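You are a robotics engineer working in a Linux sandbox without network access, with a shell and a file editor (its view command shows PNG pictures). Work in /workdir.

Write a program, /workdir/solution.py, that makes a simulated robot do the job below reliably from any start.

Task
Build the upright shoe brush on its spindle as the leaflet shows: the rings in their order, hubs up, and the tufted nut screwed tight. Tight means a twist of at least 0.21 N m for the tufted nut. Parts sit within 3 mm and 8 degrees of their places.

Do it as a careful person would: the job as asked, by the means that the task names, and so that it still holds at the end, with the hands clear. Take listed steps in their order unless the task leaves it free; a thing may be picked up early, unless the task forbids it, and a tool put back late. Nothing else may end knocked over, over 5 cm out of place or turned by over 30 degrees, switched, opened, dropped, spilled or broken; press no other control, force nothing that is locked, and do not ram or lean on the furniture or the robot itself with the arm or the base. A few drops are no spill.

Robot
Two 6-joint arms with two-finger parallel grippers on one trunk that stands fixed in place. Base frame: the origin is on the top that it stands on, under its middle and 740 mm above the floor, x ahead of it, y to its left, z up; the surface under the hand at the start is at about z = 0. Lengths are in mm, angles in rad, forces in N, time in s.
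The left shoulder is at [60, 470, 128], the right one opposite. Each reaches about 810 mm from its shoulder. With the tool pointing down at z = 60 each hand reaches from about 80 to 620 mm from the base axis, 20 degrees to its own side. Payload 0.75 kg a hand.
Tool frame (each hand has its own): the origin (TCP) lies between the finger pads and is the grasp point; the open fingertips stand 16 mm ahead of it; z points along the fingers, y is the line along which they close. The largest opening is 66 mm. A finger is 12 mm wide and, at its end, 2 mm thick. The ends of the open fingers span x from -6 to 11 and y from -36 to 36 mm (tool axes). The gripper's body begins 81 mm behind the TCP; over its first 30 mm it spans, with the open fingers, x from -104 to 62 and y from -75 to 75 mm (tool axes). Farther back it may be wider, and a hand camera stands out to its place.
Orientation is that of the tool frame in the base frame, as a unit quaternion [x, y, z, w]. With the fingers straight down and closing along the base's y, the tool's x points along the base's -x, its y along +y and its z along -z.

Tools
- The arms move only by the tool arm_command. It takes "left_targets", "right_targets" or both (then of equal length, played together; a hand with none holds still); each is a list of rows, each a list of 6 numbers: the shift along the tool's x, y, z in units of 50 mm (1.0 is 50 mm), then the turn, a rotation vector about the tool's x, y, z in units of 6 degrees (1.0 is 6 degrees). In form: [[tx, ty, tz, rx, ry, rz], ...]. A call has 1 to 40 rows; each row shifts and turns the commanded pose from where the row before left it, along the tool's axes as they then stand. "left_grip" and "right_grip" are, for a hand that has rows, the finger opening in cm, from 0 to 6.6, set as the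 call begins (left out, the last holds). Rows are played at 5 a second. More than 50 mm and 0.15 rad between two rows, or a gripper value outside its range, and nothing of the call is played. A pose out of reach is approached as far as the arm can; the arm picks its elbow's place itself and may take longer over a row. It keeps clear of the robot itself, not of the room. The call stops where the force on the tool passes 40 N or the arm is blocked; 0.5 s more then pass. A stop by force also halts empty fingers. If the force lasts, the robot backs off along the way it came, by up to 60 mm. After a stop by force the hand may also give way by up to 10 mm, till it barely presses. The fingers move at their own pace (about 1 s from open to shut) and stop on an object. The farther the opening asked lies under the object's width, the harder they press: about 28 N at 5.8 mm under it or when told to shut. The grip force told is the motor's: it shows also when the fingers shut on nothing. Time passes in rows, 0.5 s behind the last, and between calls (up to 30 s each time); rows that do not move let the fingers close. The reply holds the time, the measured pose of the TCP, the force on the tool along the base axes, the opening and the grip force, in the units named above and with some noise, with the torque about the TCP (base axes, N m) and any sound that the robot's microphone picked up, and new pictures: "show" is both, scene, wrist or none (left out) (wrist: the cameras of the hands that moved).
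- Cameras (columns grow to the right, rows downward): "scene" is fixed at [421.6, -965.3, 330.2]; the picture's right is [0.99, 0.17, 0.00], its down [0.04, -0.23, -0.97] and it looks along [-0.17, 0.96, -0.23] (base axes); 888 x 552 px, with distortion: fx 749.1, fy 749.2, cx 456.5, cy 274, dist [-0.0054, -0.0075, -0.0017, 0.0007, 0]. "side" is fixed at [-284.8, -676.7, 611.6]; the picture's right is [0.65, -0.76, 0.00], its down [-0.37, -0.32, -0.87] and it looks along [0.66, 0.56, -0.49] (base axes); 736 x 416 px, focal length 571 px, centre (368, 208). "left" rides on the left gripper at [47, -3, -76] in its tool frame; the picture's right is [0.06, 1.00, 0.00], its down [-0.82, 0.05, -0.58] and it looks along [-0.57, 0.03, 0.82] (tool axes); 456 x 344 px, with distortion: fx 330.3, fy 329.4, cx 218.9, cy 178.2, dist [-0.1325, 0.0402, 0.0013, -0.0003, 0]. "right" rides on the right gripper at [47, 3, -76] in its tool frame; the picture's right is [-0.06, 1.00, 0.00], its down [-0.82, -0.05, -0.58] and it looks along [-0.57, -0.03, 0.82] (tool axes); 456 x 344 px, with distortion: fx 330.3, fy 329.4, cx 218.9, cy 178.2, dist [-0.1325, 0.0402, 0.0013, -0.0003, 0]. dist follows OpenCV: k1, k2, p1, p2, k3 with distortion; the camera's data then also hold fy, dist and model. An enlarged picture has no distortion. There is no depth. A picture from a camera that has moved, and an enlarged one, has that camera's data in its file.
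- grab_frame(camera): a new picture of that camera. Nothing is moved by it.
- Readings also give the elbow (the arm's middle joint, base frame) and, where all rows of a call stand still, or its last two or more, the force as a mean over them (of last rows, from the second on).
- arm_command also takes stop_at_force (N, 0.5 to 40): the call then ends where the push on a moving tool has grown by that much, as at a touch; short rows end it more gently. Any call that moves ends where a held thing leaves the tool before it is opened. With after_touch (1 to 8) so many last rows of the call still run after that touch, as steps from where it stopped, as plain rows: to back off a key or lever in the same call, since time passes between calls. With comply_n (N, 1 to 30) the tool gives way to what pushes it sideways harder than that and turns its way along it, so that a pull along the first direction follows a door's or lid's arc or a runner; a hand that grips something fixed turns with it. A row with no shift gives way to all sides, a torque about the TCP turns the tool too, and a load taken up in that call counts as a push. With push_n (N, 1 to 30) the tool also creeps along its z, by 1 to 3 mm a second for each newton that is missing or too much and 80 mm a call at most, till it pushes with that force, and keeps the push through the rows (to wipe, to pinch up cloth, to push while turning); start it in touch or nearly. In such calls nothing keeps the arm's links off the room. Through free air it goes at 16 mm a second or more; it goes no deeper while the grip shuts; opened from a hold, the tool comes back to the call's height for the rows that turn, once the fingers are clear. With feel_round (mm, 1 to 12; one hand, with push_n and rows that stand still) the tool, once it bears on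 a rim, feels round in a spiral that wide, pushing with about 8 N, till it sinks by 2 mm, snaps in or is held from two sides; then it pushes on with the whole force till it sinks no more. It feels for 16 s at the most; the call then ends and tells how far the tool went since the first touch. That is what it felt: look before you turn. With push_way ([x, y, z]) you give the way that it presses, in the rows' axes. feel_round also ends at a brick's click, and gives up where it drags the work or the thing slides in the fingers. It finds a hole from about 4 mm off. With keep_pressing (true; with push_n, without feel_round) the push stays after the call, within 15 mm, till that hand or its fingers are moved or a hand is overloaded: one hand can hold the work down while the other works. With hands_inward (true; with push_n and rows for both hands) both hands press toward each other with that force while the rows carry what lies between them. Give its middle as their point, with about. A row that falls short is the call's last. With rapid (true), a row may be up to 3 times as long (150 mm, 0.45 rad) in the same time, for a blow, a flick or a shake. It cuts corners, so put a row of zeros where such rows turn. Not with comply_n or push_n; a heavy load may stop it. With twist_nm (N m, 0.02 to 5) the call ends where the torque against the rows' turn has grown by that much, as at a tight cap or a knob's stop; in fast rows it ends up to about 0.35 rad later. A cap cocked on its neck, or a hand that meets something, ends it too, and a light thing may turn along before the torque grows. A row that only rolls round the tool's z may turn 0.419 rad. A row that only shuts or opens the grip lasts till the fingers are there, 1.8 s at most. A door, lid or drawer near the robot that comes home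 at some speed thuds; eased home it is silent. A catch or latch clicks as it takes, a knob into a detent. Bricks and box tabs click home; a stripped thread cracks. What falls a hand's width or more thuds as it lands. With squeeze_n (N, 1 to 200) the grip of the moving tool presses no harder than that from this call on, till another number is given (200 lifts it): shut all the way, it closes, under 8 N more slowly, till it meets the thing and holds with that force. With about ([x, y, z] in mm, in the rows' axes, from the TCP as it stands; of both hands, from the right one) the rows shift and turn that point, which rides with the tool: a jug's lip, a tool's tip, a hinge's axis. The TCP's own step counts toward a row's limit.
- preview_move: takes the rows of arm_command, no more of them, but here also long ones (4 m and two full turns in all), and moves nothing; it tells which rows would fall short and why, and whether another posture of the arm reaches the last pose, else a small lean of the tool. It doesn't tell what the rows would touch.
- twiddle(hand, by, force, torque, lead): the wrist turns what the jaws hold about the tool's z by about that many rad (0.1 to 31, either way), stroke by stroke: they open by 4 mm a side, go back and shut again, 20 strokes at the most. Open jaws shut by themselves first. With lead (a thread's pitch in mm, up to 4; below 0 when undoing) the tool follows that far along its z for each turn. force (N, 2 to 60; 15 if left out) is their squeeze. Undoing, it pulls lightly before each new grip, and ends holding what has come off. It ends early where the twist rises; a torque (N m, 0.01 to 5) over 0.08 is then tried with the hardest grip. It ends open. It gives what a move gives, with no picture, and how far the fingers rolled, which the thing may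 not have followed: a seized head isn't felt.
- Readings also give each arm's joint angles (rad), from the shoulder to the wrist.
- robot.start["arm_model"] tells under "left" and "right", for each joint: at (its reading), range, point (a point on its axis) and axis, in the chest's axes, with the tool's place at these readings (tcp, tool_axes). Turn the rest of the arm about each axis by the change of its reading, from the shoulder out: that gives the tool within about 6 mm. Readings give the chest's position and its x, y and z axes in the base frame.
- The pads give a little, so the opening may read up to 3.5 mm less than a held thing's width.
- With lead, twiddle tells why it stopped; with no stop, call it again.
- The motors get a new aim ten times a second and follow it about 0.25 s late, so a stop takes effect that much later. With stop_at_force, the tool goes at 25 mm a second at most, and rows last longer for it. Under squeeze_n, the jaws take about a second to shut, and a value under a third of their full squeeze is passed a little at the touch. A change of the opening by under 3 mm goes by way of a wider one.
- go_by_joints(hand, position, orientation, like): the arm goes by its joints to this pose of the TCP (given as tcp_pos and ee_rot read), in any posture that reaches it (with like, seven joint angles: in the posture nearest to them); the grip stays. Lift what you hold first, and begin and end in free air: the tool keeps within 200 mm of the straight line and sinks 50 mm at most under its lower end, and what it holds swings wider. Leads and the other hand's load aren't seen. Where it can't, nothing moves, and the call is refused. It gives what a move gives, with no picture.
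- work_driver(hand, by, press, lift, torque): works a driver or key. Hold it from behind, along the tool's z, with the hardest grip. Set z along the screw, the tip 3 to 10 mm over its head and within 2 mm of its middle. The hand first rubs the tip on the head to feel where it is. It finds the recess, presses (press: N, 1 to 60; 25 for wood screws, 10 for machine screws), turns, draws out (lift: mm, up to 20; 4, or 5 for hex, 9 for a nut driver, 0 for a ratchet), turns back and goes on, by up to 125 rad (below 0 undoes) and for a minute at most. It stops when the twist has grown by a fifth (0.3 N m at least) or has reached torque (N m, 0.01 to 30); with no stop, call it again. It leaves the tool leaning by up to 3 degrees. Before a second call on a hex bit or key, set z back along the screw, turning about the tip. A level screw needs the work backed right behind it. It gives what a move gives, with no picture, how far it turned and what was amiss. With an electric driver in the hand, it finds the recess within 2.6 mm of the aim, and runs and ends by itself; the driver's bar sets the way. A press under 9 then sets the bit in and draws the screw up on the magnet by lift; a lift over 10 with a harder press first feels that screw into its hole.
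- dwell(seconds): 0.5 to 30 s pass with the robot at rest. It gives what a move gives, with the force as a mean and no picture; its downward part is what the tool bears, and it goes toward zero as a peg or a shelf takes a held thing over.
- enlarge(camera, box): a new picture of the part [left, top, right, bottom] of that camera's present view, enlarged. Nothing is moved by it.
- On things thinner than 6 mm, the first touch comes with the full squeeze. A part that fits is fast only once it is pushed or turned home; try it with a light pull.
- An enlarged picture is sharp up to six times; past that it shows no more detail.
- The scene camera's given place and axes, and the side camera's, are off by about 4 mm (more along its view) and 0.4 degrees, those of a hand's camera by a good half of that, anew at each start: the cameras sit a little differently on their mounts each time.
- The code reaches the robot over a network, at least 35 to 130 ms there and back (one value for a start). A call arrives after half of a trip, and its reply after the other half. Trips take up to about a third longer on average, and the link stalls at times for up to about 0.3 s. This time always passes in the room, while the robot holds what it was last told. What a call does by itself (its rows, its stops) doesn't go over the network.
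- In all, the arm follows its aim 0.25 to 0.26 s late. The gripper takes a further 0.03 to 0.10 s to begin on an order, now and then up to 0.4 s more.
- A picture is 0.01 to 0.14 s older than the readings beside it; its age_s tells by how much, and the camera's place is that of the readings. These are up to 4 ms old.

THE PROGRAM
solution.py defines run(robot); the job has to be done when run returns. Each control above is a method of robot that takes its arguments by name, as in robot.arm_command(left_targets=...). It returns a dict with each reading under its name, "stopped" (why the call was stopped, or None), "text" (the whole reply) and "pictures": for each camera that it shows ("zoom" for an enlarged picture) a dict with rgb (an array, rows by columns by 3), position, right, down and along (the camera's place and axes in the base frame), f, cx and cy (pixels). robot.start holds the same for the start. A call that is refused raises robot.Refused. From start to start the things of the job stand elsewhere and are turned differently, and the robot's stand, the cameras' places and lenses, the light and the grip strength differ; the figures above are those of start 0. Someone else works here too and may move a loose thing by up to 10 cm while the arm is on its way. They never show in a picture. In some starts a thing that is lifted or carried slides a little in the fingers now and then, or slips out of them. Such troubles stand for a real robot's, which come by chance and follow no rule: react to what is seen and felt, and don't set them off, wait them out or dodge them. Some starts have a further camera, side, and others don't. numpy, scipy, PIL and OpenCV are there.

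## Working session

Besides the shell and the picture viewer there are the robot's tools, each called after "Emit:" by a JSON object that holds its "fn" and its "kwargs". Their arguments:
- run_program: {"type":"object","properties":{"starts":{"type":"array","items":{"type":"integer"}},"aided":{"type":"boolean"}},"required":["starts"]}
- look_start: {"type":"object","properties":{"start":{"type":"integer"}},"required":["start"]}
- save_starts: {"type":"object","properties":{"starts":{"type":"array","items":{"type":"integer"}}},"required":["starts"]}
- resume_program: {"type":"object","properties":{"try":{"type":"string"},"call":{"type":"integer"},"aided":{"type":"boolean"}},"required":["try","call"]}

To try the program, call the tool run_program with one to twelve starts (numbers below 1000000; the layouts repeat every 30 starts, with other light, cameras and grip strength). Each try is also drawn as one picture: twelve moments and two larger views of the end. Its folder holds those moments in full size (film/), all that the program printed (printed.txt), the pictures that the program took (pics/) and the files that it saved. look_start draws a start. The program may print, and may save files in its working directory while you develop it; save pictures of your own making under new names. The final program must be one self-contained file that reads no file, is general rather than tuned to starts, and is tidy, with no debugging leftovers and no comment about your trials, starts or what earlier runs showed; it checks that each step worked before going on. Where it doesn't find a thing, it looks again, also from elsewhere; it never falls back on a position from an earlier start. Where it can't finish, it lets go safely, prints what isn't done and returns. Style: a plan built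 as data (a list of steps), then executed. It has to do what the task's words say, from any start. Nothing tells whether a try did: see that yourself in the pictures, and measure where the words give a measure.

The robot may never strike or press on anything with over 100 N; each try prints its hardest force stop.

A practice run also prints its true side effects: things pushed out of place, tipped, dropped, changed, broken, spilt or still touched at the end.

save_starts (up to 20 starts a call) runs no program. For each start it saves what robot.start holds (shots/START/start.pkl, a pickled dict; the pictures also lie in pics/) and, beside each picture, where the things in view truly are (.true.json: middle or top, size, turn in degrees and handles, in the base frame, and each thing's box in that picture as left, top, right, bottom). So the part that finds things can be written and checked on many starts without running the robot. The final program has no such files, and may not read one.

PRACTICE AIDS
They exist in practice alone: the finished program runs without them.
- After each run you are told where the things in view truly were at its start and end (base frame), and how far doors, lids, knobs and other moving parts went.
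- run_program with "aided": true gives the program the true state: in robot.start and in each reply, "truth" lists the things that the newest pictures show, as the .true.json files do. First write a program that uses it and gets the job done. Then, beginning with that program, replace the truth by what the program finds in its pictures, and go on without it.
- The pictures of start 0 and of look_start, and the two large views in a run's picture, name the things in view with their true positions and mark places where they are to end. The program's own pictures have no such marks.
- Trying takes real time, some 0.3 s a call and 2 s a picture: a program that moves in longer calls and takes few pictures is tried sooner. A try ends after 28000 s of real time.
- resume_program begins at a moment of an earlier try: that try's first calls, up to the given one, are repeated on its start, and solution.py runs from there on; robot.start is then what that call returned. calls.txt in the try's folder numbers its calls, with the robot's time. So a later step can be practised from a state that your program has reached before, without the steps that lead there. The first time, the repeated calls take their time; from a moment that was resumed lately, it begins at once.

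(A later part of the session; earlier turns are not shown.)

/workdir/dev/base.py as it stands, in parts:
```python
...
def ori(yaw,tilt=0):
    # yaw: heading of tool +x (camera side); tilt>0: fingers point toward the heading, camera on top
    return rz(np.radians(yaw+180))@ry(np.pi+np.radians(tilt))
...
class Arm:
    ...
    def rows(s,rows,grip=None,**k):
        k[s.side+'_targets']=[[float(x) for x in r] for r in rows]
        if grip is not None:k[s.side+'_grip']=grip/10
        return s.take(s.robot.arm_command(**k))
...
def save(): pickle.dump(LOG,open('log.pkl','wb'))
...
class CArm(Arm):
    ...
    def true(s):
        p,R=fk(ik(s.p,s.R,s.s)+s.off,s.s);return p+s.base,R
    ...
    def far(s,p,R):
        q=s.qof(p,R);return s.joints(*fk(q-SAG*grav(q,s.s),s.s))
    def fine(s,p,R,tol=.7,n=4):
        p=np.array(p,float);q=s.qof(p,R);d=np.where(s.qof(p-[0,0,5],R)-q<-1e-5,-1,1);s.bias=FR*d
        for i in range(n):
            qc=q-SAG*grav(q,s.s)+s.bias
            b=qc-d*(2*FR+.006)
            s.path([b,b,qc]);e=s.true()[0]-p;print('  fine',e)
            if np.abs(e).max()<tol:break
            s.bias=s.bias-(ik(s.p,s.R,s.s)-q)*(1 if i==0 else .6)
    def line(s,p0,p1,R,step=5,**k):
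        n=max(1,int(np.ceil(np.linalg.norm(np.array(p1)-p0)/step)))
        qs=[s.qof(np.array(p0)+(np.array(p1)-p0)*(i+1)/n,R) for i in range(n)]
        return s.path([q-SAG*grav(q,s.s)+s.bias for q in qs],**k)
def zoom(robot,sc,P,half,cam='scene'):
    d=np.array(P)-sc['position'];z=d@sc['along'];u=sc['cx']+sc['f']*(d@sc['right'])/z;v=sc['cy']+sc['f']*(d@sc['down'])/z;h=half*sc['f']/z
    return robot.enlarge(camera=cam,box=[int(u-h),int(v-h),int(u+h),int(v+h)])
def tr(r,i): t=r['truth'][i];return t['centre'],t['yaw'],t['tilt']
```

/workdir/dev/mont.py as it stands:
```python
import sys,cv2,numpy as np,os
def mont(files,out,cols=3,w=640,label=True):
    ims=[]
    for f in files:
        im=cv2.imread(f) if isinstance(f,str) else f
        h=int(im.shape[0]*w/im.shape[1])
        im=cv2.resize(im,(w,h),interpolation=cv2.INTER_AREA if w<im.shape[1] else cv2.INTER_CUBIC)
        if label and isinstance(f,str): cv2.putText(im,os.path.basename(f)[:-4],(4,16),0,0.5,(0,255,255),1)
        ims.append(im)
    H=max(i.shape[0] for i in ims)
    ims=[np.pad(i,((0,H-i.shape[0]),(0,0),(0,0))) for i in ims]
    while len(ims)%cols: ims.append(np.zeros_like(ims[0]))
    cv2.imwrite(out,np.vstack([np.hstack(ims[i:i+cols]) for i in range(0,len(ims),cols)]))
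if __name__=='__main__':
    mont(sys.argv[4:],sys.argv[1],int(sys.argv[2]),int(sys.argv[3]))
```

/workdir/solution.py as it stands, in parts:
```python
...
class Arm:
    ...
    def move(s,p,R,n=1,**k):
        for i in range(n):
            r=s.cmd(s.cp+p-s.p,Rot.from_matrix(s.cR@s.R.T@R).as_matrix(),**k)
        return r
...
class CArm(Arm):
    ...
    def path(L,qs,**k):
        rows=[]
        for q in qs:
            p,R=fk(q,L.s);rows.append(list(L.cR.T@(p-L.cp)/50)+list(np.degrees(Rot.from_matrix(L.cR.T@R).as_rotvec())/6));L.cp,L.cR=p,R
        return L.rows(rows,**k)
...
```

Emit:
{"fn": "resume_program", "kwargs": {"try": "runs/015_start4", "call": 124, "aided": true}}

```text
start 4: the program ran to its end; ended at 174 s after 36 calls; force stops 0; side effects: ub nut is still touched; picture: runs/017_start4/film.png
truly, at the start (base frame, mm): brush spindle middle [310.0, 53.0, 100.0], turned -84.0 degrees; drive collar middle [217.0, -266.0, 7.0], turned -95.0 degrees; stiff brush ring middle [280.0, -76.0, 12.0], turned -112.0 degrees; fibre brush ring middle [276.0, 259.0, 12.0], turned 2.0 degrees; stiff brush ring middle [151.0, 296.0, 12.0], turned -175.0 degrees; soft brush ring middle [143.0, 41.0, 12.0], turned 30.0 degrees; fibre brush ring middle [307.0, -236.0, 12.0], turned 178.0 degrees; soft brush ring middle [448.0, 316.0, 12.0], turned -42.0 degrees; clamp washer middle [346.0, 220.0, 6.0], turned -58.0 degrees; tufted nut middle [416.0, 79.0, 16.0], turned -108.0 degrees; leaflet middle [539.0, -209.0, 133.0], turned -99.0 degrees
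truly, at the end (base frame, mm): brush spindle middle [310.0, 52.0, 100.0], turned -95.0 degrees; drive collar middle [217.0, -266.0, 7.0], turned -95.0 degrees; stiff brush ring middle [280.0, -76.0, 12.0], turned -112.0 degrees; fibre brush ring middle [309.0, 53.0, 38.0], turned -37.0 degrees; stiff brush ring middle [151.0, 296.0, 12.0], turned -175.0 degrees; soft brush ring middle [143.0, 41.0, 12.0], turned 30.0 degrees; fibre brush ring middle [307.0, -236.0, 12.0], turned 178.0 degrees; soft brush ring middle [448.0, 316.0, 12.0], turned -42.0 degrees; clamp washer middle [346.0, 220.0, 6.0], turned -58.0 degrees; tufted nut middle [310.0, 52.0, 204.0], turned -90.0 degrees; leaflet middle [539.0, -209.0, 133.0], turned -99.0 degrees
04.0] -72.0 0 [305.0, 52.0, 100.0] -89.0 0
39.0 -0.13 28.1 0.36 [305.2  56.1 206.1] [305.0, 52.0, 204.0] -74.0 0 [305.0, 52.0, 100.0] -89.0 0
40.5 0.11 28.1 0.43 [305.2  56.1 206.1] [305.0, 52.0, 204.0] -75.0 0 [305.0, 52.0, 100.0] -89.0 0
42.0 0.17 28.1 0.39 [305.1  56.2 206.1] [305.0, 52.0, 204.0] -76.0 0 [305.0, 52.0, 100.0] -89.0 0
43.5 0.18 28.1 0.43 [305.   56.2 206.1] [305.0, 52.0, 204.0] -78.0 0 [305.0, 52.0, 100.0] -89.0 0
45.0 0.31 28.4 0.43 [305.   56.2 206.1] [305.0, 52.0, 204.0] -79.0 0 [305.0, 52.0, 100.0] -90.0 0
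46.5 0.09 28.4 0.43 [305.   56.2 206.1] [305.0, 52.0, 204.0] -81.0 0 [305.0, 52.0, 100.0] -90.0 0
48.0 0.39 28.4 0.45 [304.9  56.2 206.1] [305.0, 52.0, 204.0] -82.0 0 [305.0, 52.0, 100.0] -90.0 0
49.5 -0.0 28.4 0.43 [304.9  56.2 206.1] [305.0, 52.0, 204.0] -84.0 0 [305.0, 52.0, 100.0] -90.0 0
51.0 0.29 28.4 0.43 [304.9  56.2 206.1] [305.0, 52.0, 204.0] -85.0 0 [305.0, 52.0, 100.0] -90.0 0
52.5 0.3 28.4 0.55 [304.5  56.1 206.1] [305.0, 52.0, 204.0] -85.0 0 [305.0, 52.0, 100.0] -90.0 0
54.0 -0.03 28.4 0.47 [304.2  56.3 206.1] [305.0, 52.0, 204.0] -85.0 0 [305.0, 52.0, 100.0] -90.0 0
55.5 0.27 28.4 0.43 [304.1  56.5 206.1] [305.0, 52.0, 204.0] -85.0 0 [305.0, 52.0, 100.0] -90.0 0
57.0 -0.01 28.8 0.43 [303.9  57.  206.2] [305.0, 52.0, 204.0] -85.0 0 [305.0, 52.0, 100.0] -90.0 0
58.5 0.17 28.8 0.4 [303.8  57.2 206.2] [305.0, 52.0, 204.0] -85.0 0 [305.0, 52.0, 100.0] -90.0 0
60.0 0.07 28.8 0.37 [303.6  57.5 206.2] [305.0, 52.0, 204.0] -85.0 0 [305.0, 52.0, 100.0] -90.0 0
61.5 -0.09 28.8 0.37 [304.   57.7 206.1] [305.0, 52.0, 204.0] -86.0 0 [305.0, 52.0, 100.0] -90.0 0
63.0 -0.2 28.8 0.37 [304.5  58.  206.1] [306.0, 52.0, 204.0] -86.0 0 [306.0, 52.0, 100.0] -91.0 0
64.5 -0.19 28.8 0.32 [305.1  58.4 206.1] [307.0, 52.0, 204.0] -87.0 0 [307.0, 52.0, 100.0] -92.0 0
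66.0 -0.23 28.8 0.3 [305.2  58.7 206.2] [307.0, 52.0, 204.0] -87.0 0 [307.0, 52.0, 100.0] -92.0 0
67.5 -0.28 28.4 0.2 [305.4  58.9 206.2] [307.0, 52.0, 204.0] -87.0 0 [307.0, 52.0, 100.0] -92.0 0
69.0 -0.39 28.4 0.27 [306.   59.3 206.4] [308.0, 52.0, 204.0] -88.0 0 [308.0, 52.0, 100.0] -93.0 0
70.5 -0.09 28.4 0.39 [306.3  59.7 206.4] [308.0, 52.0, 204.0] -89.0 0 [308.0, 53.0, 100.0] -93.0 0
72.0 -0.42 28.4 0.22 [306.8  60.  206.2] [309.0, 52.0, 204.0] -89.0 0 [309.0, 52.0, 100.0] -94.0 0
73.5 -0.3 28.4 0.27 [307.6  60.4 206.2] [310.0, 52.0, 204.0] -90.0 0 [310.0, 52.0, 100.0] -95.0 0
75.0 -0.11 28.1 0.28 [307.5  60.8 206.2] [310.0, 52.0, 204.0] -90.0 0 [310.0, 52.0, 100.0] -95.0 0
```

```bash
cd /workdir; head -n 16 runs/017_start4/printed.txt
```

```text
28.1 [1.   0.46 0.99 0.06 1.7  2.61]
6 -0.42 28.1 0.15 [308.8  57.2 206.4] [309.0, 53.0, 205.0] -41.0 0 [309.0, 53.0, 100.0] -85.0 0
12 -0.32 28.1 0.17 [308.7  57.2 206.4] [309.0, 53.0, 205.0] -47.0 0 [309.0, 53.0, 100.0] -85.0 0
18 -0.62 28.1 0.11 [308.2  57.  206.4] [308.0, 53.0, 205.0] -53.0 0 [308.0, 52.0, 100.0] -86.0 0
21 -0.43 28.1 0.16 [307.9  56.8 206.3] [308.0, 53.0, 205.0] -56.0 0 [308.0, 52.0, 100.0] -86.0 0
24 -0.41 28.1 0.22 [306.4  56.1 206.3] [306.0, 52.0, 205.0] -59.0 0 [306.0, 52.0, 100.0] -88.0 0
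27 -0.22 28.1 0.23 [305.3  56.2 206.2] [305.0, 52.0, 204.0] -62.0 0 [305.0, 52.0, 100.0] -89.0 0
30 -0.31 28.1 0.25 [305.3  56.2 206.1] [305.0, 52.0, 204.0] -65.0 0 [305.0, 52.0, 100.0] -89.0 0
33 -0.0 28.1 0.3 [305.3  56.2 206.1] [305.0, 52.0, 204.0] -68.0 0 [305.0, 52.0, 100.0] -89.0 0
36 -0.33 28.1 0.29 [305.3  56.1 206.1] [305.0, 52.0, 204.0] -71.0 0 [305.0, 52.0, 100.0] -89.0 0
37.5 -0.09 28.1 0.39 [305.2  56.1 206.1] [305.0, 52.0, 204.0] -72.0 0 [305.0, 52.0, 100.0] -89.0 0
39.0 -0.13 28.1 0.36 [305.2  56.1 206.1] [305.0, 52.0, 204.0] -74.0 0 [305.0, 52.0, 100.0] -89.0 0
40.5 0.11 28.1 0.43 [305.2  56.1 206.1] [305.0, 52.0, 204.0] -75.0 0 [305.0, 52.0, 100.0] -89.0 0
42.0 0.17 28.1 0.39 [305.1  56.2 206.1] [305.0, 52.0, 204.0] -76.0 0 [305.0, 52.0, 100.0] -89.0 0
43.5 0.18 28.1 0.43 [305.   56.2 206.1] [305.0, 52.0, 204.0] -78.0 0 [305.0, 52.0, 100.0] -89.0 0
45.0 0.31 28.4 0.43 [305.   56.2 206.1] [305.0, 52.0, 204.0] -79.0 0 [305.0, 52.0, 100.0] -90.0 0
```

```bash
cd /workdir
cat dev/base.py - > solution.py <<'E'
def run(robot):
  try:
    L=CArm(robot,'left');t0=time.time()
    sc=robot.grab_frame(camera='scene')['pictures']['scene']
    L.off=np.radians([1.05,.13,-.51,-3.28,-.52,0]);L.base=np.array([-4,-2.9,-2.]);G=np.array([0,0,2.])
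    R=ori(-84+90-120,48)
    u=np.array([-250,417,0])/486.
    P=lambda z,d=0:np.array([310,53,z])+u*d-R@G
    L.far(P(230),R);L.fine(P(220),R,tol=2)
    L.line(P(220),P(120),R,step=15);zoom(robot,sc,[310,53,120],150)
    L.line(P(120),P(68),R,step=15);print(L.true()[0]-P(68));zoom(robot,sc,[310,53,120],150)
    L.rows([[0]*6]*3,grip=0);print(L.w,L.F,tr(L.r,0))
    d0=0
    for d in [5,10,15,20,30,50,70,85,78]:
        L.line(P(68,d0),P(68,d),R,step=3);d0=d;print(d,L.true()[0]-P(68,d),L.w,L.F,L.T,tr(L.r,0))
        if L.r['stopped']:break
    zoom(robot,sc,[310,53,120],150)
    L.rows([[0]*6]*3,grip=40);print(L.w,L.F,tr(L.r,0))
    L.line(P(68,d),P(240,d),R,step=15)
    print('real',time.time()-t0)
  finally: save()
E
```

```text
(no output)
```

Emit:
{"fn": "resume_program", "kwargs": {"try": "runs/010_start4", "call": 49, "aided": true}}

```text
start 4: the program ran to its end; ended at 66 s after 20 calls; force stops 0; side effects: none; picture: runs/018_start4/film.png
truly, at the start (base frame, mm): brush spindle middle [310.0, 53.0, 100.0], turned -84.0 degrees; drive collar middle [217.0, -266.0, 7.0], turned -95.0 degrees; stiff brush ring middle [280.0, -76.0, 12.0], turned -112.0 degrees; fibre brush ring middle [276.0, 259.0, 12.0], turned 2.0 degrees; stiff brush ring middle [151.0, 296.0, 12.0], turned -175.0 degrees; soft brush ring middle [143.0, 41.0, 12.0], turned 30.0 degrees; fibre brush ring middle [307.0, -236.0, 12.0], turned 178.0 degrees; soft brush ring middle [448.0, 316.0, 12.0], turned -42.0 degrees; clamp washer middle [346.0, 220.0, 6.0], turned -58.0 degrees; tufted nut middle [416.0, 79.0, 16.0], turned -108.0 degrees; leaflet middle [539.0, -209.0, 133.0], turned -99.0 degrees
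truly, at the end (base frame, mm): brush spindle middle [267.0, 117.0, 100.0], turned -83.0 degrees; drive collar middle [217.0, -266.0, 7.0], turned -95.0 degrees; stiff brush ring middle [280.0, -76.0, 12.0], turned -112.0 degrees; fibre brush ring middle [267.0, 117.0, 38.0], turned -23.0 degrees; stiff brush ring middle [151.0, 296.0, 12.0], turned -175.0 degrees; soft brush ring middle [143.0, 41.0, 12.0], turned 30.0 degrees; fibre brush ring middle [307.0, -236.0, 12.0], turned 178.0 degrees; soft brush ring middle [448.0, 316.0, 12.0], turned -42.0 degrees; clamp washer middle [346.0, 220.0, 6.0], turned -58.0 degrees; tufted nut middle [416.0, 79.0, 16.0], turned -108.0 degrees; leaflet middle [539.0, -209.0, 133.0], turned -99.0 degrees
  fine [0.99 0.19 1.63]
[-0.48 -0.29  0.99]
11.9 [-0.32  1.38  2.98] ([310.0, 53.0, 100.0], -84.0, 0)
5 [ 2.72 -4.53 -0.81] 11.9 [ 11.8 -10.2   1.3] [ 0.03  0.07 -0.13] ([310.0, 53.0, 100.0], -84.0, 0)
10 [ 4.21 -7.14 -0.69] 11.9 [ 15.  -17.8  -0.2] [ 0.08  0.08 -0.11] ([309.0, 54.0, 100.0], -83.0, 0)
15 [ 4.16 -6.98 -0.85] 11.9 [ 14.3 -15.    0. ] [ 0.1   0.05 -0.2 ] ([306.0, 59.0, 100.0], -83.0, 0)
20 [ 3.86 -6.88 -0.84] 11.9 [ 14.6 -16.7   0.5] [ 0.09  0.01 -0.01] ([303.0, 63.0, 100.0], -83.0, 0)
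30 [ 3.78 -7.85 -0.81] 11.9 [ 14.1 -17.7   0.8] [ 0.03  0.1  -0.08] ([298.0, 71.0, 100.0], -83.0, 0)
50 [ 3.01 -7.21 -0.67] 11.9 [ 12.7 -16.7   0.3] [ 0.07 -0.06  0.08] ([286.0, 88.0, 100.0], -83.0, 0)
70 [ 2.19 -7.39 -0.58] 11.9 [ 12.6 -16.9   0. ] [ 0.04 -0.03  0.01] ([275.0, 105.0, 100.0], -83.0, 0)
85 [ 2.03 -7.65 -0.65] 11.9 [ 13.2 -16.   -0.8] [ 0.09 -0.18  0.09] ([267.0, 117.0, 100.0], -83.0, 0)
78 [-1.69 -1.63 -0.62] 11.9 [-2.4 -3.6 -0.4] [-0.07 -0.22  0.22] ([267.0, 117.0, 100.0], -83.0, 0)
40.0 [ 0.91 -1.44  0.06] ([267.0, 117.0, 100.0], -83.0, 0)
real 54.96042490005493
```

```bash
cd /workdir
mkdir -p src; cat > src/10_core.py <<'E'


class Setback(Exception):
    """A step did not work out; the message says what was seen or felt."""


# ---------------------------------------------------------------- geometry

UP = np.array([0.0, 0.0, 1.0])


def turn_z(angle):
    c, s, m = np.cos(angle), np.sin(angle), np.zeros(np.shape(angle) + (3, 3))
    m[..., 0, 0], m[..., 0, 1], m[..., 1, 0], m[..., 1, 1], m[..., 2, 2] = c, -s, s, c, 1
    return m


def turn_y(angle):
    c, s, m = np.cos(angle), np.sin(angle), np.zeros(np.shape(angle) + (3, 3))
    m[..., 0, 0], m[..., 0, 2], m[..., 2, 0], m[..., 2, 2], m[..., 1, 1] = c, s, -s, c, 1
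    return m


def turn(vector):
    return Rotation.from_rotvec(vector).as_matrix()


def turn_vector(matrix):
    return Rotation.from_matrix(matrix).as_rotvec()


def unit(vector):
    return vector / norm(vector, axis=-1, keepdims=True)


def wrap(angle, period=360.0):
    return (angle + period / 2) % period - period / 2


def heading(vector):
    return np.degrees(np.arctan2(vector[1], vector[0]))


def toward(degrees):
    return turn_z(np.radians(degrees))[..., 0]


def at_height(point, z):
    return np.array([point[0], point[1], z], float)


def tool_axes(yaw, lean):
    """Fingers down with the camera toward yaw, then leaned so that the camera comes over them."""
    return turn_z(np.radians(yaw + 180)) @ turn_y(np.radians(180 + lean))


def circle(radius, z, count, start=0.0):
    return toward(start + np.arange(count) * 360 / count) * radius + UP * z


def gap_to_rod(points, a, b, radius):
    a, b = np.asarray(a, float), np.asarray(b, float)
    t = np.clip((points - a) @ (b - a) / ((b - a) @ (b - a)), 0, 1)
    return norm(points - a - t[..., None] * (b - a), axis=-1) - radius


def gap_to_post(points, place, radius, top):
    side, over = norm(points[..., :2] - place[:2], axis=-1) - radius, points[..., 2] - top
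    return np.hypot(np.maximum(side, 0), np.maximum(over, 0)) + np.minimum(np.maximum(side, over), 0)


# -------------------------------------------------------------------- arms

UPPER_ARM, FOREARM, HAND, KINK = np.hypot(300, 60), 300.0, 199.7, np.arctan2(60, 300)
LONGEST_REACH = 600.0
SAG = np.array([0, 2.9, 2.9, 22, 21, 0]) * 1e-3        # rad for each N m of weight
STICTION = np.array([5, 11, 8, 3, 3, 6]) * 1e-3        # rad that a moving joint trails
PINCH = np.array([2.0, 0.0, 13.0])                     # middle of the pads' ends, tool frame
BODY_BALLS = np.array([[0, y, -93, 24] for y in (-56, -28, 0, 28, 56)]
                      + [[47, 0, -80, 17], [-12, 0, -130, 38], [0, 0, -168, 36],
                         [-52, 0, -135, 22], [-84, 0, -123, 33]], float)
FINGER_BALLS = np.array([[2, 0, 7, 7], [1, 2, -8, 11], [0, 6, -30, 18], [0, 9, -55, 26]], float)


class Arm:
    """One arm. 'Read' joints are the motors'; poses are true ones, through the calibration."""

    def __init__(self, robot, side):
        self.robot, self.side, self.sign = robot, side, 1 if side == "right" else -1
        model = robot.start["arm_model"][side]
        self.shoulder = np.array(model["point"][1]) + np.round(robot.start["chest position"])
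        self.limits = np.delete(np.array(model["range"]), 2, axis=0)
        self.errors = np.zeros(15)        # joint offsets, base shift, camera shift, camera turn
        self.aim = None                   # commanded pose, None while it is not known
        self.lead = np.zeros(6)           # what the command must be ahead of the wanted joints
        self.load = None
        self.heard = []
        self.note(robot.start)
        picture = robot.start["pictures"][side]
        position, axes = self.read_pose
        self.mount = axes.T @ (picture["position"] - position), axes.T @ camera_axes(picture)

    def chain(self, q):
        """Pivots and axes of the six joints, and the tool's pose."""
        waist = turn_z(self.sign * q[..., 0])
        fore = waist @ turn_y(q[..., 1] + q[..., 2])
        rolled = fore @ turn_z(self.sign * q[..., 3])
        tool = rolled @ turn_y(q[..., 4]) @ turn_z(self.sign * q[..., 5])
        elbow = self.shoulder + (waist @ turn_y(q[..., 1] + KINK))[..., 2] * UPPER_ARM
        wrist = elbow + fore[..., 2] * FOREARM
        pivots = [self.shoulder, self.shoulder, elbow, wrist, wrist, wrist]
        axes = [self.sign * waist[..., 2], waist[..., 1], waist[..., 1],
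                self.sign * fore[..., 2], rolled[..., 1], self.sign * tool[..., 2]]
        return pivots, axes, wrist + tool[..., 2] * HAND, tool

    def solve(self, position, axes):
        """Ideal joints for a pose, with the elbow up."""
        w = position - axes[:, 2] * HAND - self.shoulder
        span = min(norm(w), UPPER_ARM + FOREARM - 0.01)
        waist = np.arctan2(w[1], w[0])
        shoulder = (np.arctan2(np.hypot(w[0], w[1]), w[2]) - KINK
                    - np.arccos((UPPER_ARM ** 2 + span ** 2 - FOREARM ** 2) / (2 * UPPER_ARM * span)))
        elbow = np.arccos((span ** 2 - UPPER_ARM ** 2 - FOREARM ** 2) / (2 * UPPER_ARM * FOREARM)) + KINK
        m = (turn_z(waist) @ turn_y(shoulder + elbow)).T @ axes
        return np.array([self.sign * waist, shoulder, elbow, self.sign * np.arctan2(m[1, 2], m[0, 2]),
                         np.arccos(np.clip(m[2, 2], -1, 1)), self.sign * np.arctan2(m[2, 1], -m[2, 0])])

    def joints_for(self, position, axes, reach=LONGEST_REACH):
        """Read joints at which the tool truly has this pose; None if there are none."""
        position = position - self.errors[6:9]
        if not 110 < norm(position - axes[:, 2] * HAND - self.shoulder) < reach:
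            return None
        q = self.solve(position, axes) - self.errors[:6]
        inside = np.all(q > self.limits[:, 0] + 0.04) and np.all(q < self.limits[:, 1] - 0.04)
        return q if inside and q[4] > 0.15 and abs(q[3]) < 2.2 else None

    def pose(self, q=None):
        position, axes = self.chain((self.q if q is None else q) + self.errors[:6])[2:]
        return position + self.errors[6:9], axes

    def point(self, in_tool):
        position, axes = self.pose()
        return position + axes @ in_tool

    def camera_in_tool(self):
        return self.mount[0] + self.errors[9:12], turn(self.errors[12:15]) @ self.mount[1]

    def sag(self, q):
        pivots, axes, _, tool = self.chain(q)
        shoulder, elbow, wrist = pivots[1:4]
        masses = [(1, 0.79, shoulder + (elbow - shoulder) * 0.68), (2, 0.73, elbow + (wrist - elbow) * 0.62),
                  (4, 0.12, wrist + tool[:, 2] * 47), (5, 0.6, wrist + tool @ [-24, 0, 108])]
        moments = [sum(kg * (c - pivots[j]) for link, kg, c in masses if link >= j) for j in range(6)]
        return SAG * np.sum(np.cross(moments, -UP * 9.81e-3) * axes, axis=1)

    def balls(self, q, opening):
        """Centres and radii of balls that cover fingers (the first eight), hand, load and arm."""
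        pivots, _, position, axes = self.chain(np.atleast_2d(q) + self.errors[:6])
        finger = FINGER_BALLS + [0, opening / 2, 0, 0]
        hand = [finger, finger * [1, -1, 1, 1], BODY_BALLS] + ([self.load.balls()] if self.load else [])
        hand = np.vstack(hand)
        elbow, wrist = pivots[2][:, None], pivots[3][:, None]
        centres = [position[:, None] + hand[:, :3] @ axes.transpose(0, 2, 1),
                   wrist + (elbow - wrist) * np.linspace(0, 1, 7)[:, None],
                   elbow + (self.shoulder - elbow) * np.linspace(0.2, 1, 5)[:, None]]
        return np.concatenate(centres, axis=1) + self.errors[6:9], np.r_[hand[:, 3], [42.0] * 12]

    def note(self, reply):
        side = self.side
        self.read_pose = (np.array(reply[side + "_tcp_pos"]),
                          Rotation.from_quat(reply[side + "_ee_rot"]).as_matrix())
        self.q = self.solve(*self.read_pose)
        self.opening, self.squeeze = reply[side + "_grip_width"], reply[side + "_grip_force"]
        self.twist = reply[side + "_ft_torque"][2]
        self.stopped = reply["stopped"]
        if reply.get("heard"):
            self.heard.append(str(reply["heard"]))
        if self.stopped or "out of reach" in reply["text"]:
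            self.aim = None
        return reply

    def swing(self, q):
        """Go through free air by the joints. Tells whether the robot took the move."""
        position, axes = self.chain(q - self.sag(q))[2:]
        try:
            reply = self.robot.go_by_joints(hand=self.side, position=position.tolist(),
                                            orientation=Rotation.from_matrix(axes).as_quat().tolist(),
                                            like=np.insert(q, 2, 0).tolist())
        except self.robot.Refused:
            return False
        self.aim, self.lead = (position, axes), np.zeros(6)
        self.note(reply)
        return not self.stopped

    def play(self, commands, grip=None, **options):
        """Send joint commands as rows, split where a row would be too long."""
        position, axes = self.aim or self.read_pose
        rows = []
        for q in commands:
            target, target_axes = self.chain(q)[2:]
            shift, spin = target - position, turn_vector(axes.T @ target_axes)
            count = int(max(norm(shift) / 48, norm(spin) / 0.145)) + 1
            for _ in range(count):
                rows.append(np.r_[axes.T @ shift / count / 50, np.degrees(spin) / count / 6].tolist())
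                axes = axes @ turn(spin / count)
            position, axes = target, target_axes
        self.aim = position, axes
        return self.send(rows, grip, **options)

    def send(self, rows, grip=None, **options):
        if grip is not None:
            options[self.side + "_grip"] = float(grip) / 10
        for first in range(0, len(rows), 40):
            reply = self.note(self.robot.arm_command(**{self.side + "_targets": rows[first:first + 40]},
                                                     **options))
            if self.stopped:
                break
        return reply

    def grip(self, opening, **options):
        self.send([[0.0] * 6], opening, **options)

    def roll(self, degrees, per_row=23.0, **options):
        count = int(abs(degrees) / per_row) + 1
        position, axes = self.aim or self.read_pose
        self.aim = position, axes @ turn_z(np.radians(degrees))
        self.send([[0, 0, 0, 0, 0, float(degrees) / count / 6]] * count, **options)

    def need(self, position, axes):
        q = self.joints_for(position, axes, LONGEST_REACH + 4)
        if q is None:
            raise Setback("the %s hand cannot reach %s" % (self.side, np.round(position)))
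        return q

    def settle(self, position, axes, onward=-UP, within=0.6, tries=4, **options):
        """Come to rest on a pose, each joint against its friction, ready to move onward."""
        q = self.need(position, axes)
        way = np.where(self.solve(position + onward * 5, axes) - self.solve(position, axes) < -1e-5, -1, 1)
        self.lead = STICTION * way
        for attempt in range(tries):
            command = q - self.sag(q) + self.lead
            back = command - way * (2 * STICTION + 0.006)
            self.play([back, back, command], **options)
            miss = self.point(PINCH) - position - axes @ PINCH
            self.lead = self.lead + np.clip(q - self.q, -0.02, 0.02) * (0.6 if attempt else 0.9)
            if norm(miss[:2]) < within and abs(miss[2]) < 2 * within:
                break
        return miss

    def glide(self, poses, **options):
        """Follow true poses with the present lead."""
        joints = [self.need(position, axes) for position, axes in poses]
        return self.play([q - self.sag(q) + self.lead for q in joints], **options)

    def slide(self, poses, **options):
        """Follow true poses, with the lead turned to the way in which each joint goes."""
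        commands, last = [], self.q
        for position, axes in poses:
            q = self.need(position, axes)
            moves = np.abs(q - last) > 0.004
            self.lead = np.where(moves, STICTION * np.sign(q - last), self.lead)
            last = np.where(moves, q, last)
            commands.append(q - self.sag(q) + self.lead)
        return self.play(commands, **options)


def line(start, end, axes, step):
    count = int(norm(end - start) / step) + 1
    return [(start + (end - start) * (i + 1) / count, axes) for i in range(count)]


# ---------------------------------------------------------------- pictures

def camera_axes(picture):
    axes = np.column_stack([picture["right"], picture["down"], picture["along"]])
    return Rotation.from_matrix(axes).as_matrix()


class View:
    """A hand camera's picture without distortion, with the joints at which it was taken."""

    def __init__(self, arm, picture):
        self.arm, self.f, self.centre = arm, picture["f"], np.array([picture["cx"], picture["cy"]])
        self.rgb = np.ascontiguousarray(picture["rgb"])
        if "dist" in picture:
            lens = np.array([[self.f, 0, picture["cx"]], [0, picture["fy"], picture["cy"]], [0, 0, 1]])
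            ideal = lens.copy()
            ideal[1, 1] = self.f
            self.rgb = cv2.undistort(self.rgb, lens, np.array(picture["dist"], float), None, ideal)
        axes = camera_axes(picture) @ arm.mount[1].T
        self.q = arm.solve(picture["position"] - axes @ arm.mount[0], axes)
        self.soft = cv2.GaussianBlur(np.sqrt(self.rgb.astype(np.float32) + 8), (0, 0), 0.9)
        self.update()

    def update(self):
        """Place the camera by the arm's present calibration."""
        self.tool = self.arm.pose(self.q)
        shift, axes = self.arm.camera_in_tool()
        self.position, self.axes = self.tool[0] + self.tool[1] @ shift, self.tool[1] @ axes

    def local(self, points):
        return (points - self.position) @ self.axes

    def pixel(self, points):
        local = self.local(points)
        return self.centre + self.f * local[..., :2] / np.maximum(local[..., 2:], 1.0)

    def on_level(self, pixel, z):
        ray = self.axes @ np.r_[(np.asarray(pixel) - self.centre) / self.f, 1]
        return self.position + ray * (z - self.position[2]) / min(ray[2], -1e-3)

    def scale(self, point):
        """Pixels for each mm at a point."""
        return self.f / max(self.local(point)[2], 1.0)

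    def shows(self, pixels, border=1):
        size = np.array(self.rgb.shape[1::-1])
        return np.all((pixels >= border) & (pixels <= size - 1 - border), axis=-1)

    def sample(self, pixels, image=None):
        image = self.soft if image is None else image
        flat = np.clip(pixels.reshape(-1, 2), -9, 9999).astype(np.float32)
        padded = np.resize(flat, (-(-len(flat) // 1024), 1024, 2))
        values = cv2.remap(image, padded, None, cv2.INTER_LINEAR, borderMode=cv2.BORDER_REPLICATE)
        return values.reshape(-1, *image.shape[2:])[:len(flat)].reshape(pixels.shape[:-1] + image.shape[2:])


def wide_view(arm):
    return View(arm, arm.robot.grab_frame(camera=arm.side)["pictures"][arm.side])


def close_view(arm, point, radius):
    """An enlarged picture of what lies within a radius of a point."""
    lens = arm.robot.start["pictures"][arm.side]
    size = np.array(lens["rgb"].shape[1::-1])
    (position, axes), (shift, spin) = arm.pose(), arm.camera_in_tool()
    local = (point - position - axes @ shift) @ (axes @ spin)
    depth = max(local[2], 30.0)
    half = size * np.clip(lens["f"] * radius / depth / size[1], 1 / 12, 1 / 2)
    middle = np.clip([lens["cx"], lens["cy"]] + lens["f"] * local[:2] / depth, half, size - half)
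    box = np.round(np.r_[middle - half, middle + half]).astype(int).tolist()
    return View(arm, arm.robot.enlarge(camera=arm.side, box=box)["pictures"]["zoom"])
E
cat > src/00_head.py <<'E'
"""Builds the upright shoe brush on its spindle."""
from collections import namedtuple

import cv2
import numpy as np
from numpy.linalg import norm
from scipy.spatial.transform import Rotation
E
cat > dev/off.py <<'E'
# offline helpers: loads src as one module namespace
import glob,pickle,json,os,sys
_src=''.join(open(f).read() for f in sorted(glob.glob('/workdir/src/*.py')))
open('/workdir/dev/_all.py','w').write(_src)
sys.path.insert(0,'/workdir/dev')
from _all import *
import _all as S
from mont import mont
np.set_printoptions(precision=2,suppress=True,linewidth=200)
class Fake:
    class Refused(Exception):pass
    def __init__(s,n=0): s.start=pickle.load(open(f'/workdir/shots/{n if n<40 else n%30}/start.pkl','rb'))
def truth(n): return json.load(open(f'/workdir/shots/{n%30}/pics/000_scene.true.json'))['things']
def pic(f):
    p=json.load(open(f[:-4]+'.json'));p={k:(np.array(v) if isinstance(v,list) else v) for k,v in p.items()}
    p['rgb']=cv2.imread(f)[:,:,::-1].copy();return p
E
cat > dev/plan_survey.py <<'E'
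from off import *
rb=Fake(0)
X,Y=np.meshgrid(np.arange(-150,660,20),np.arange(-440,500,20));P=np.stack([X,Y,X*0+12],-1).reshape(-1,3).astype(float)
ok=(norm(P[:,:2],axis=1)>80)&(norm(P[:,:2]-[60,470],axis=1)>130)&(norm(P[:,:2]-[60,-470],axis=1)>130)&~((P[:,0]<60)&(abs(P[:,1])>380))&~((P[:,0]>500)&(P[:,1]<-130))
P=P[ok];W=np.where((P[:,0]<0)|(P[:,0]>600),.4,1)
M=np.zeros((344,456),np.uint8)
cv2.fillPoly(M,[np.array([[0,125],[122,90],[126,135],[55,344],[0,344]]),np.array([[456,125],[315,92],[312,140],[370,344],[456,344]])],1)
def vis(arm,q):
    p,R=arm.pose(q);c=p+R@arm.mount[0];A=R@arm.mount[1];good=np.ones(len(P),bool)
    for o in circle(33,0,8):
        l=(P+o-c)@A;u=np.round([219,178]+330*l[:,:2]/np.maximum(l[:,2:],1)).astype(int)
        ins=(u[:,0]>2)&(u[:,0]<453)&(u[:,1]>2)&(u[:,1]<341);u=np.clip(u,0,[455,343])
        good&=ins&(M[u[:,1],u[:,0]]==0)
    d=P-c;good&=(norm(d[:,:2],axis=1)<-d[:,2]*1.0)
    ray=c+d[:,None]*np.linspace(0,1,25)[:,None]
    good&=gap_to_rod(ray,[0,0,90],[-200,0,600],20).min(1)>20
    good&=gap_to_post(ray,np.zeros(2),50,100).min(1)>22
    good&=gap_to_post(ray,arm.shoulder,70,150).min(1)>22
    return good
C=[]
for side in('left','right'):
    arm=Arm(rb,side)
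    for x in range(-40,420,40):
      for y in range(20,420,40):
        for yaw in range(-180,180,20):
          for lean in(0,15,30):
            R=tool_axes(yaw,lean);p=np.array([x,-arm.sign*y,320.]);q=arm.joints_for(p,R,585)
            if q is None or abs(q[5])>2.8 or q[1]<-1.1:continue
            c,r=arm.balls(q,66)
            if (c[0,:,0]+r).max()>465 or (gap_to_rod(c[0],[0,0,90],[-200,0,600],20)-r).min()<60 or (-arm.sign*c[0,:,1]-r).min()<-40:continue
            if norm((p-R[:,2]*200-arm.shoulder)[:2])<200:continue
            C.append((side,x,-arm.sign*y,yaw,lean,q,vis(arm,q)))
V=np.array([c[-1] for c in C]).astype(int);print(len(C))
val=np.array([0,1,1.6,1.8,1.9]+[1.9]*20)
sel=[]
def best(sel,side):
    n=V[sel].sum(0) if sel else np.zeros(len(P),int)
    g=(val[n+V]*W).sum(1)*np.array([c[0]==side for c in C]);return int(g.argmax())
for side in ['left','right']*6: sel.append(best(sel,side))
for it in range(4):
    for i in range(len(sel)): sel[i]=best(sel[:i]+sel[i+1:],C[sel[i]][0])
for i in sorted(sel,key=lambda i:(C[i][0],C[i][5][5])): print(C[i][:5],C[i][5])
n=V[sel].sum(0);G=np.full(X.size,-1);G[ok]=n
for row in G.reshape(X.shape)[::-2]: print(''.join(' ' if v<0 else str(v) for v in row))
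E
cd dev; python3 plan_survey.py
```

```text
5766
('left', 320, 300, 20, 15) [ 0.73 -0.22  1.52 -0.23  1.71 -2.11]
('left', 200, 300, 20, 15) [ 1.12 -0.45  1.72 -0.27  1.83 -1.75]
('left', 280, 220, 140, 15) [0.83 0.14 1.11 0.04 2.15 0.15]
('left', 240, 380, -180, 15) [ 0.37 -0.33  1.62  0.11  2.09  0.41]
('left', 280, 340, -180, 15) [ 0.45 -0.16  1.46  0.13  2.07  0.49]
('left', 240, 100, -180, 15) [1.01 0.37 0.76 0.26 2.13 1.14]
('right', 320, -300, -20, 15) [ 0.73 -0.22  1.52 -0.23  1.71 -2.11]
('right', 200, -260, 0, 15) [ 1.17 -0.39  1.68 -0.24  1.75 -2.03]
('right', 320, -180, -60, 15) [ 0.96  0.24  0.97 -0.27  2.03 -1.24]
('right', 360, -380, -100, 15) [ 0.43 -0.03  1.32 -0.24  1.99 -1.05]
('right', 200, -380, -160, 15) [ 0.52 -0.43  1.7   0.05  2.12  0.19]
('right', 40, -180, -140, 15) [ 1.51 -0.08  1.38  0.21  2.02  0.89]
                 111211001111112222221100
                 212212211122222222222100
                0122222332333222222222110
00000000      011121233343322222222222110
11111222222222222343333443222222222222110
11111122222222222343333332222222223322110
11111122222222222343442222220222233331110
01111112222222222243343112233222222221100
00111111222222211344544433223322222222110
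00011111122211233333324443223332222222110
00011111121222233233333233223222222222100
00000      222222233333323222222222221000
0001        12222233222221122222222211000
00110      123322243223333222221121110000
00122100011222233234323333222222211110000
01111222332222222233323333322212221111100
011111223333332222244233322234332        
111111123333344332223222223432222        
111111222333333222222223333322222        
111111222223324433331223333222222        
111112222222332333332223332222211        
11111111      1332321233322222211        
                11222223322222211        
                 1221122111122222        
```

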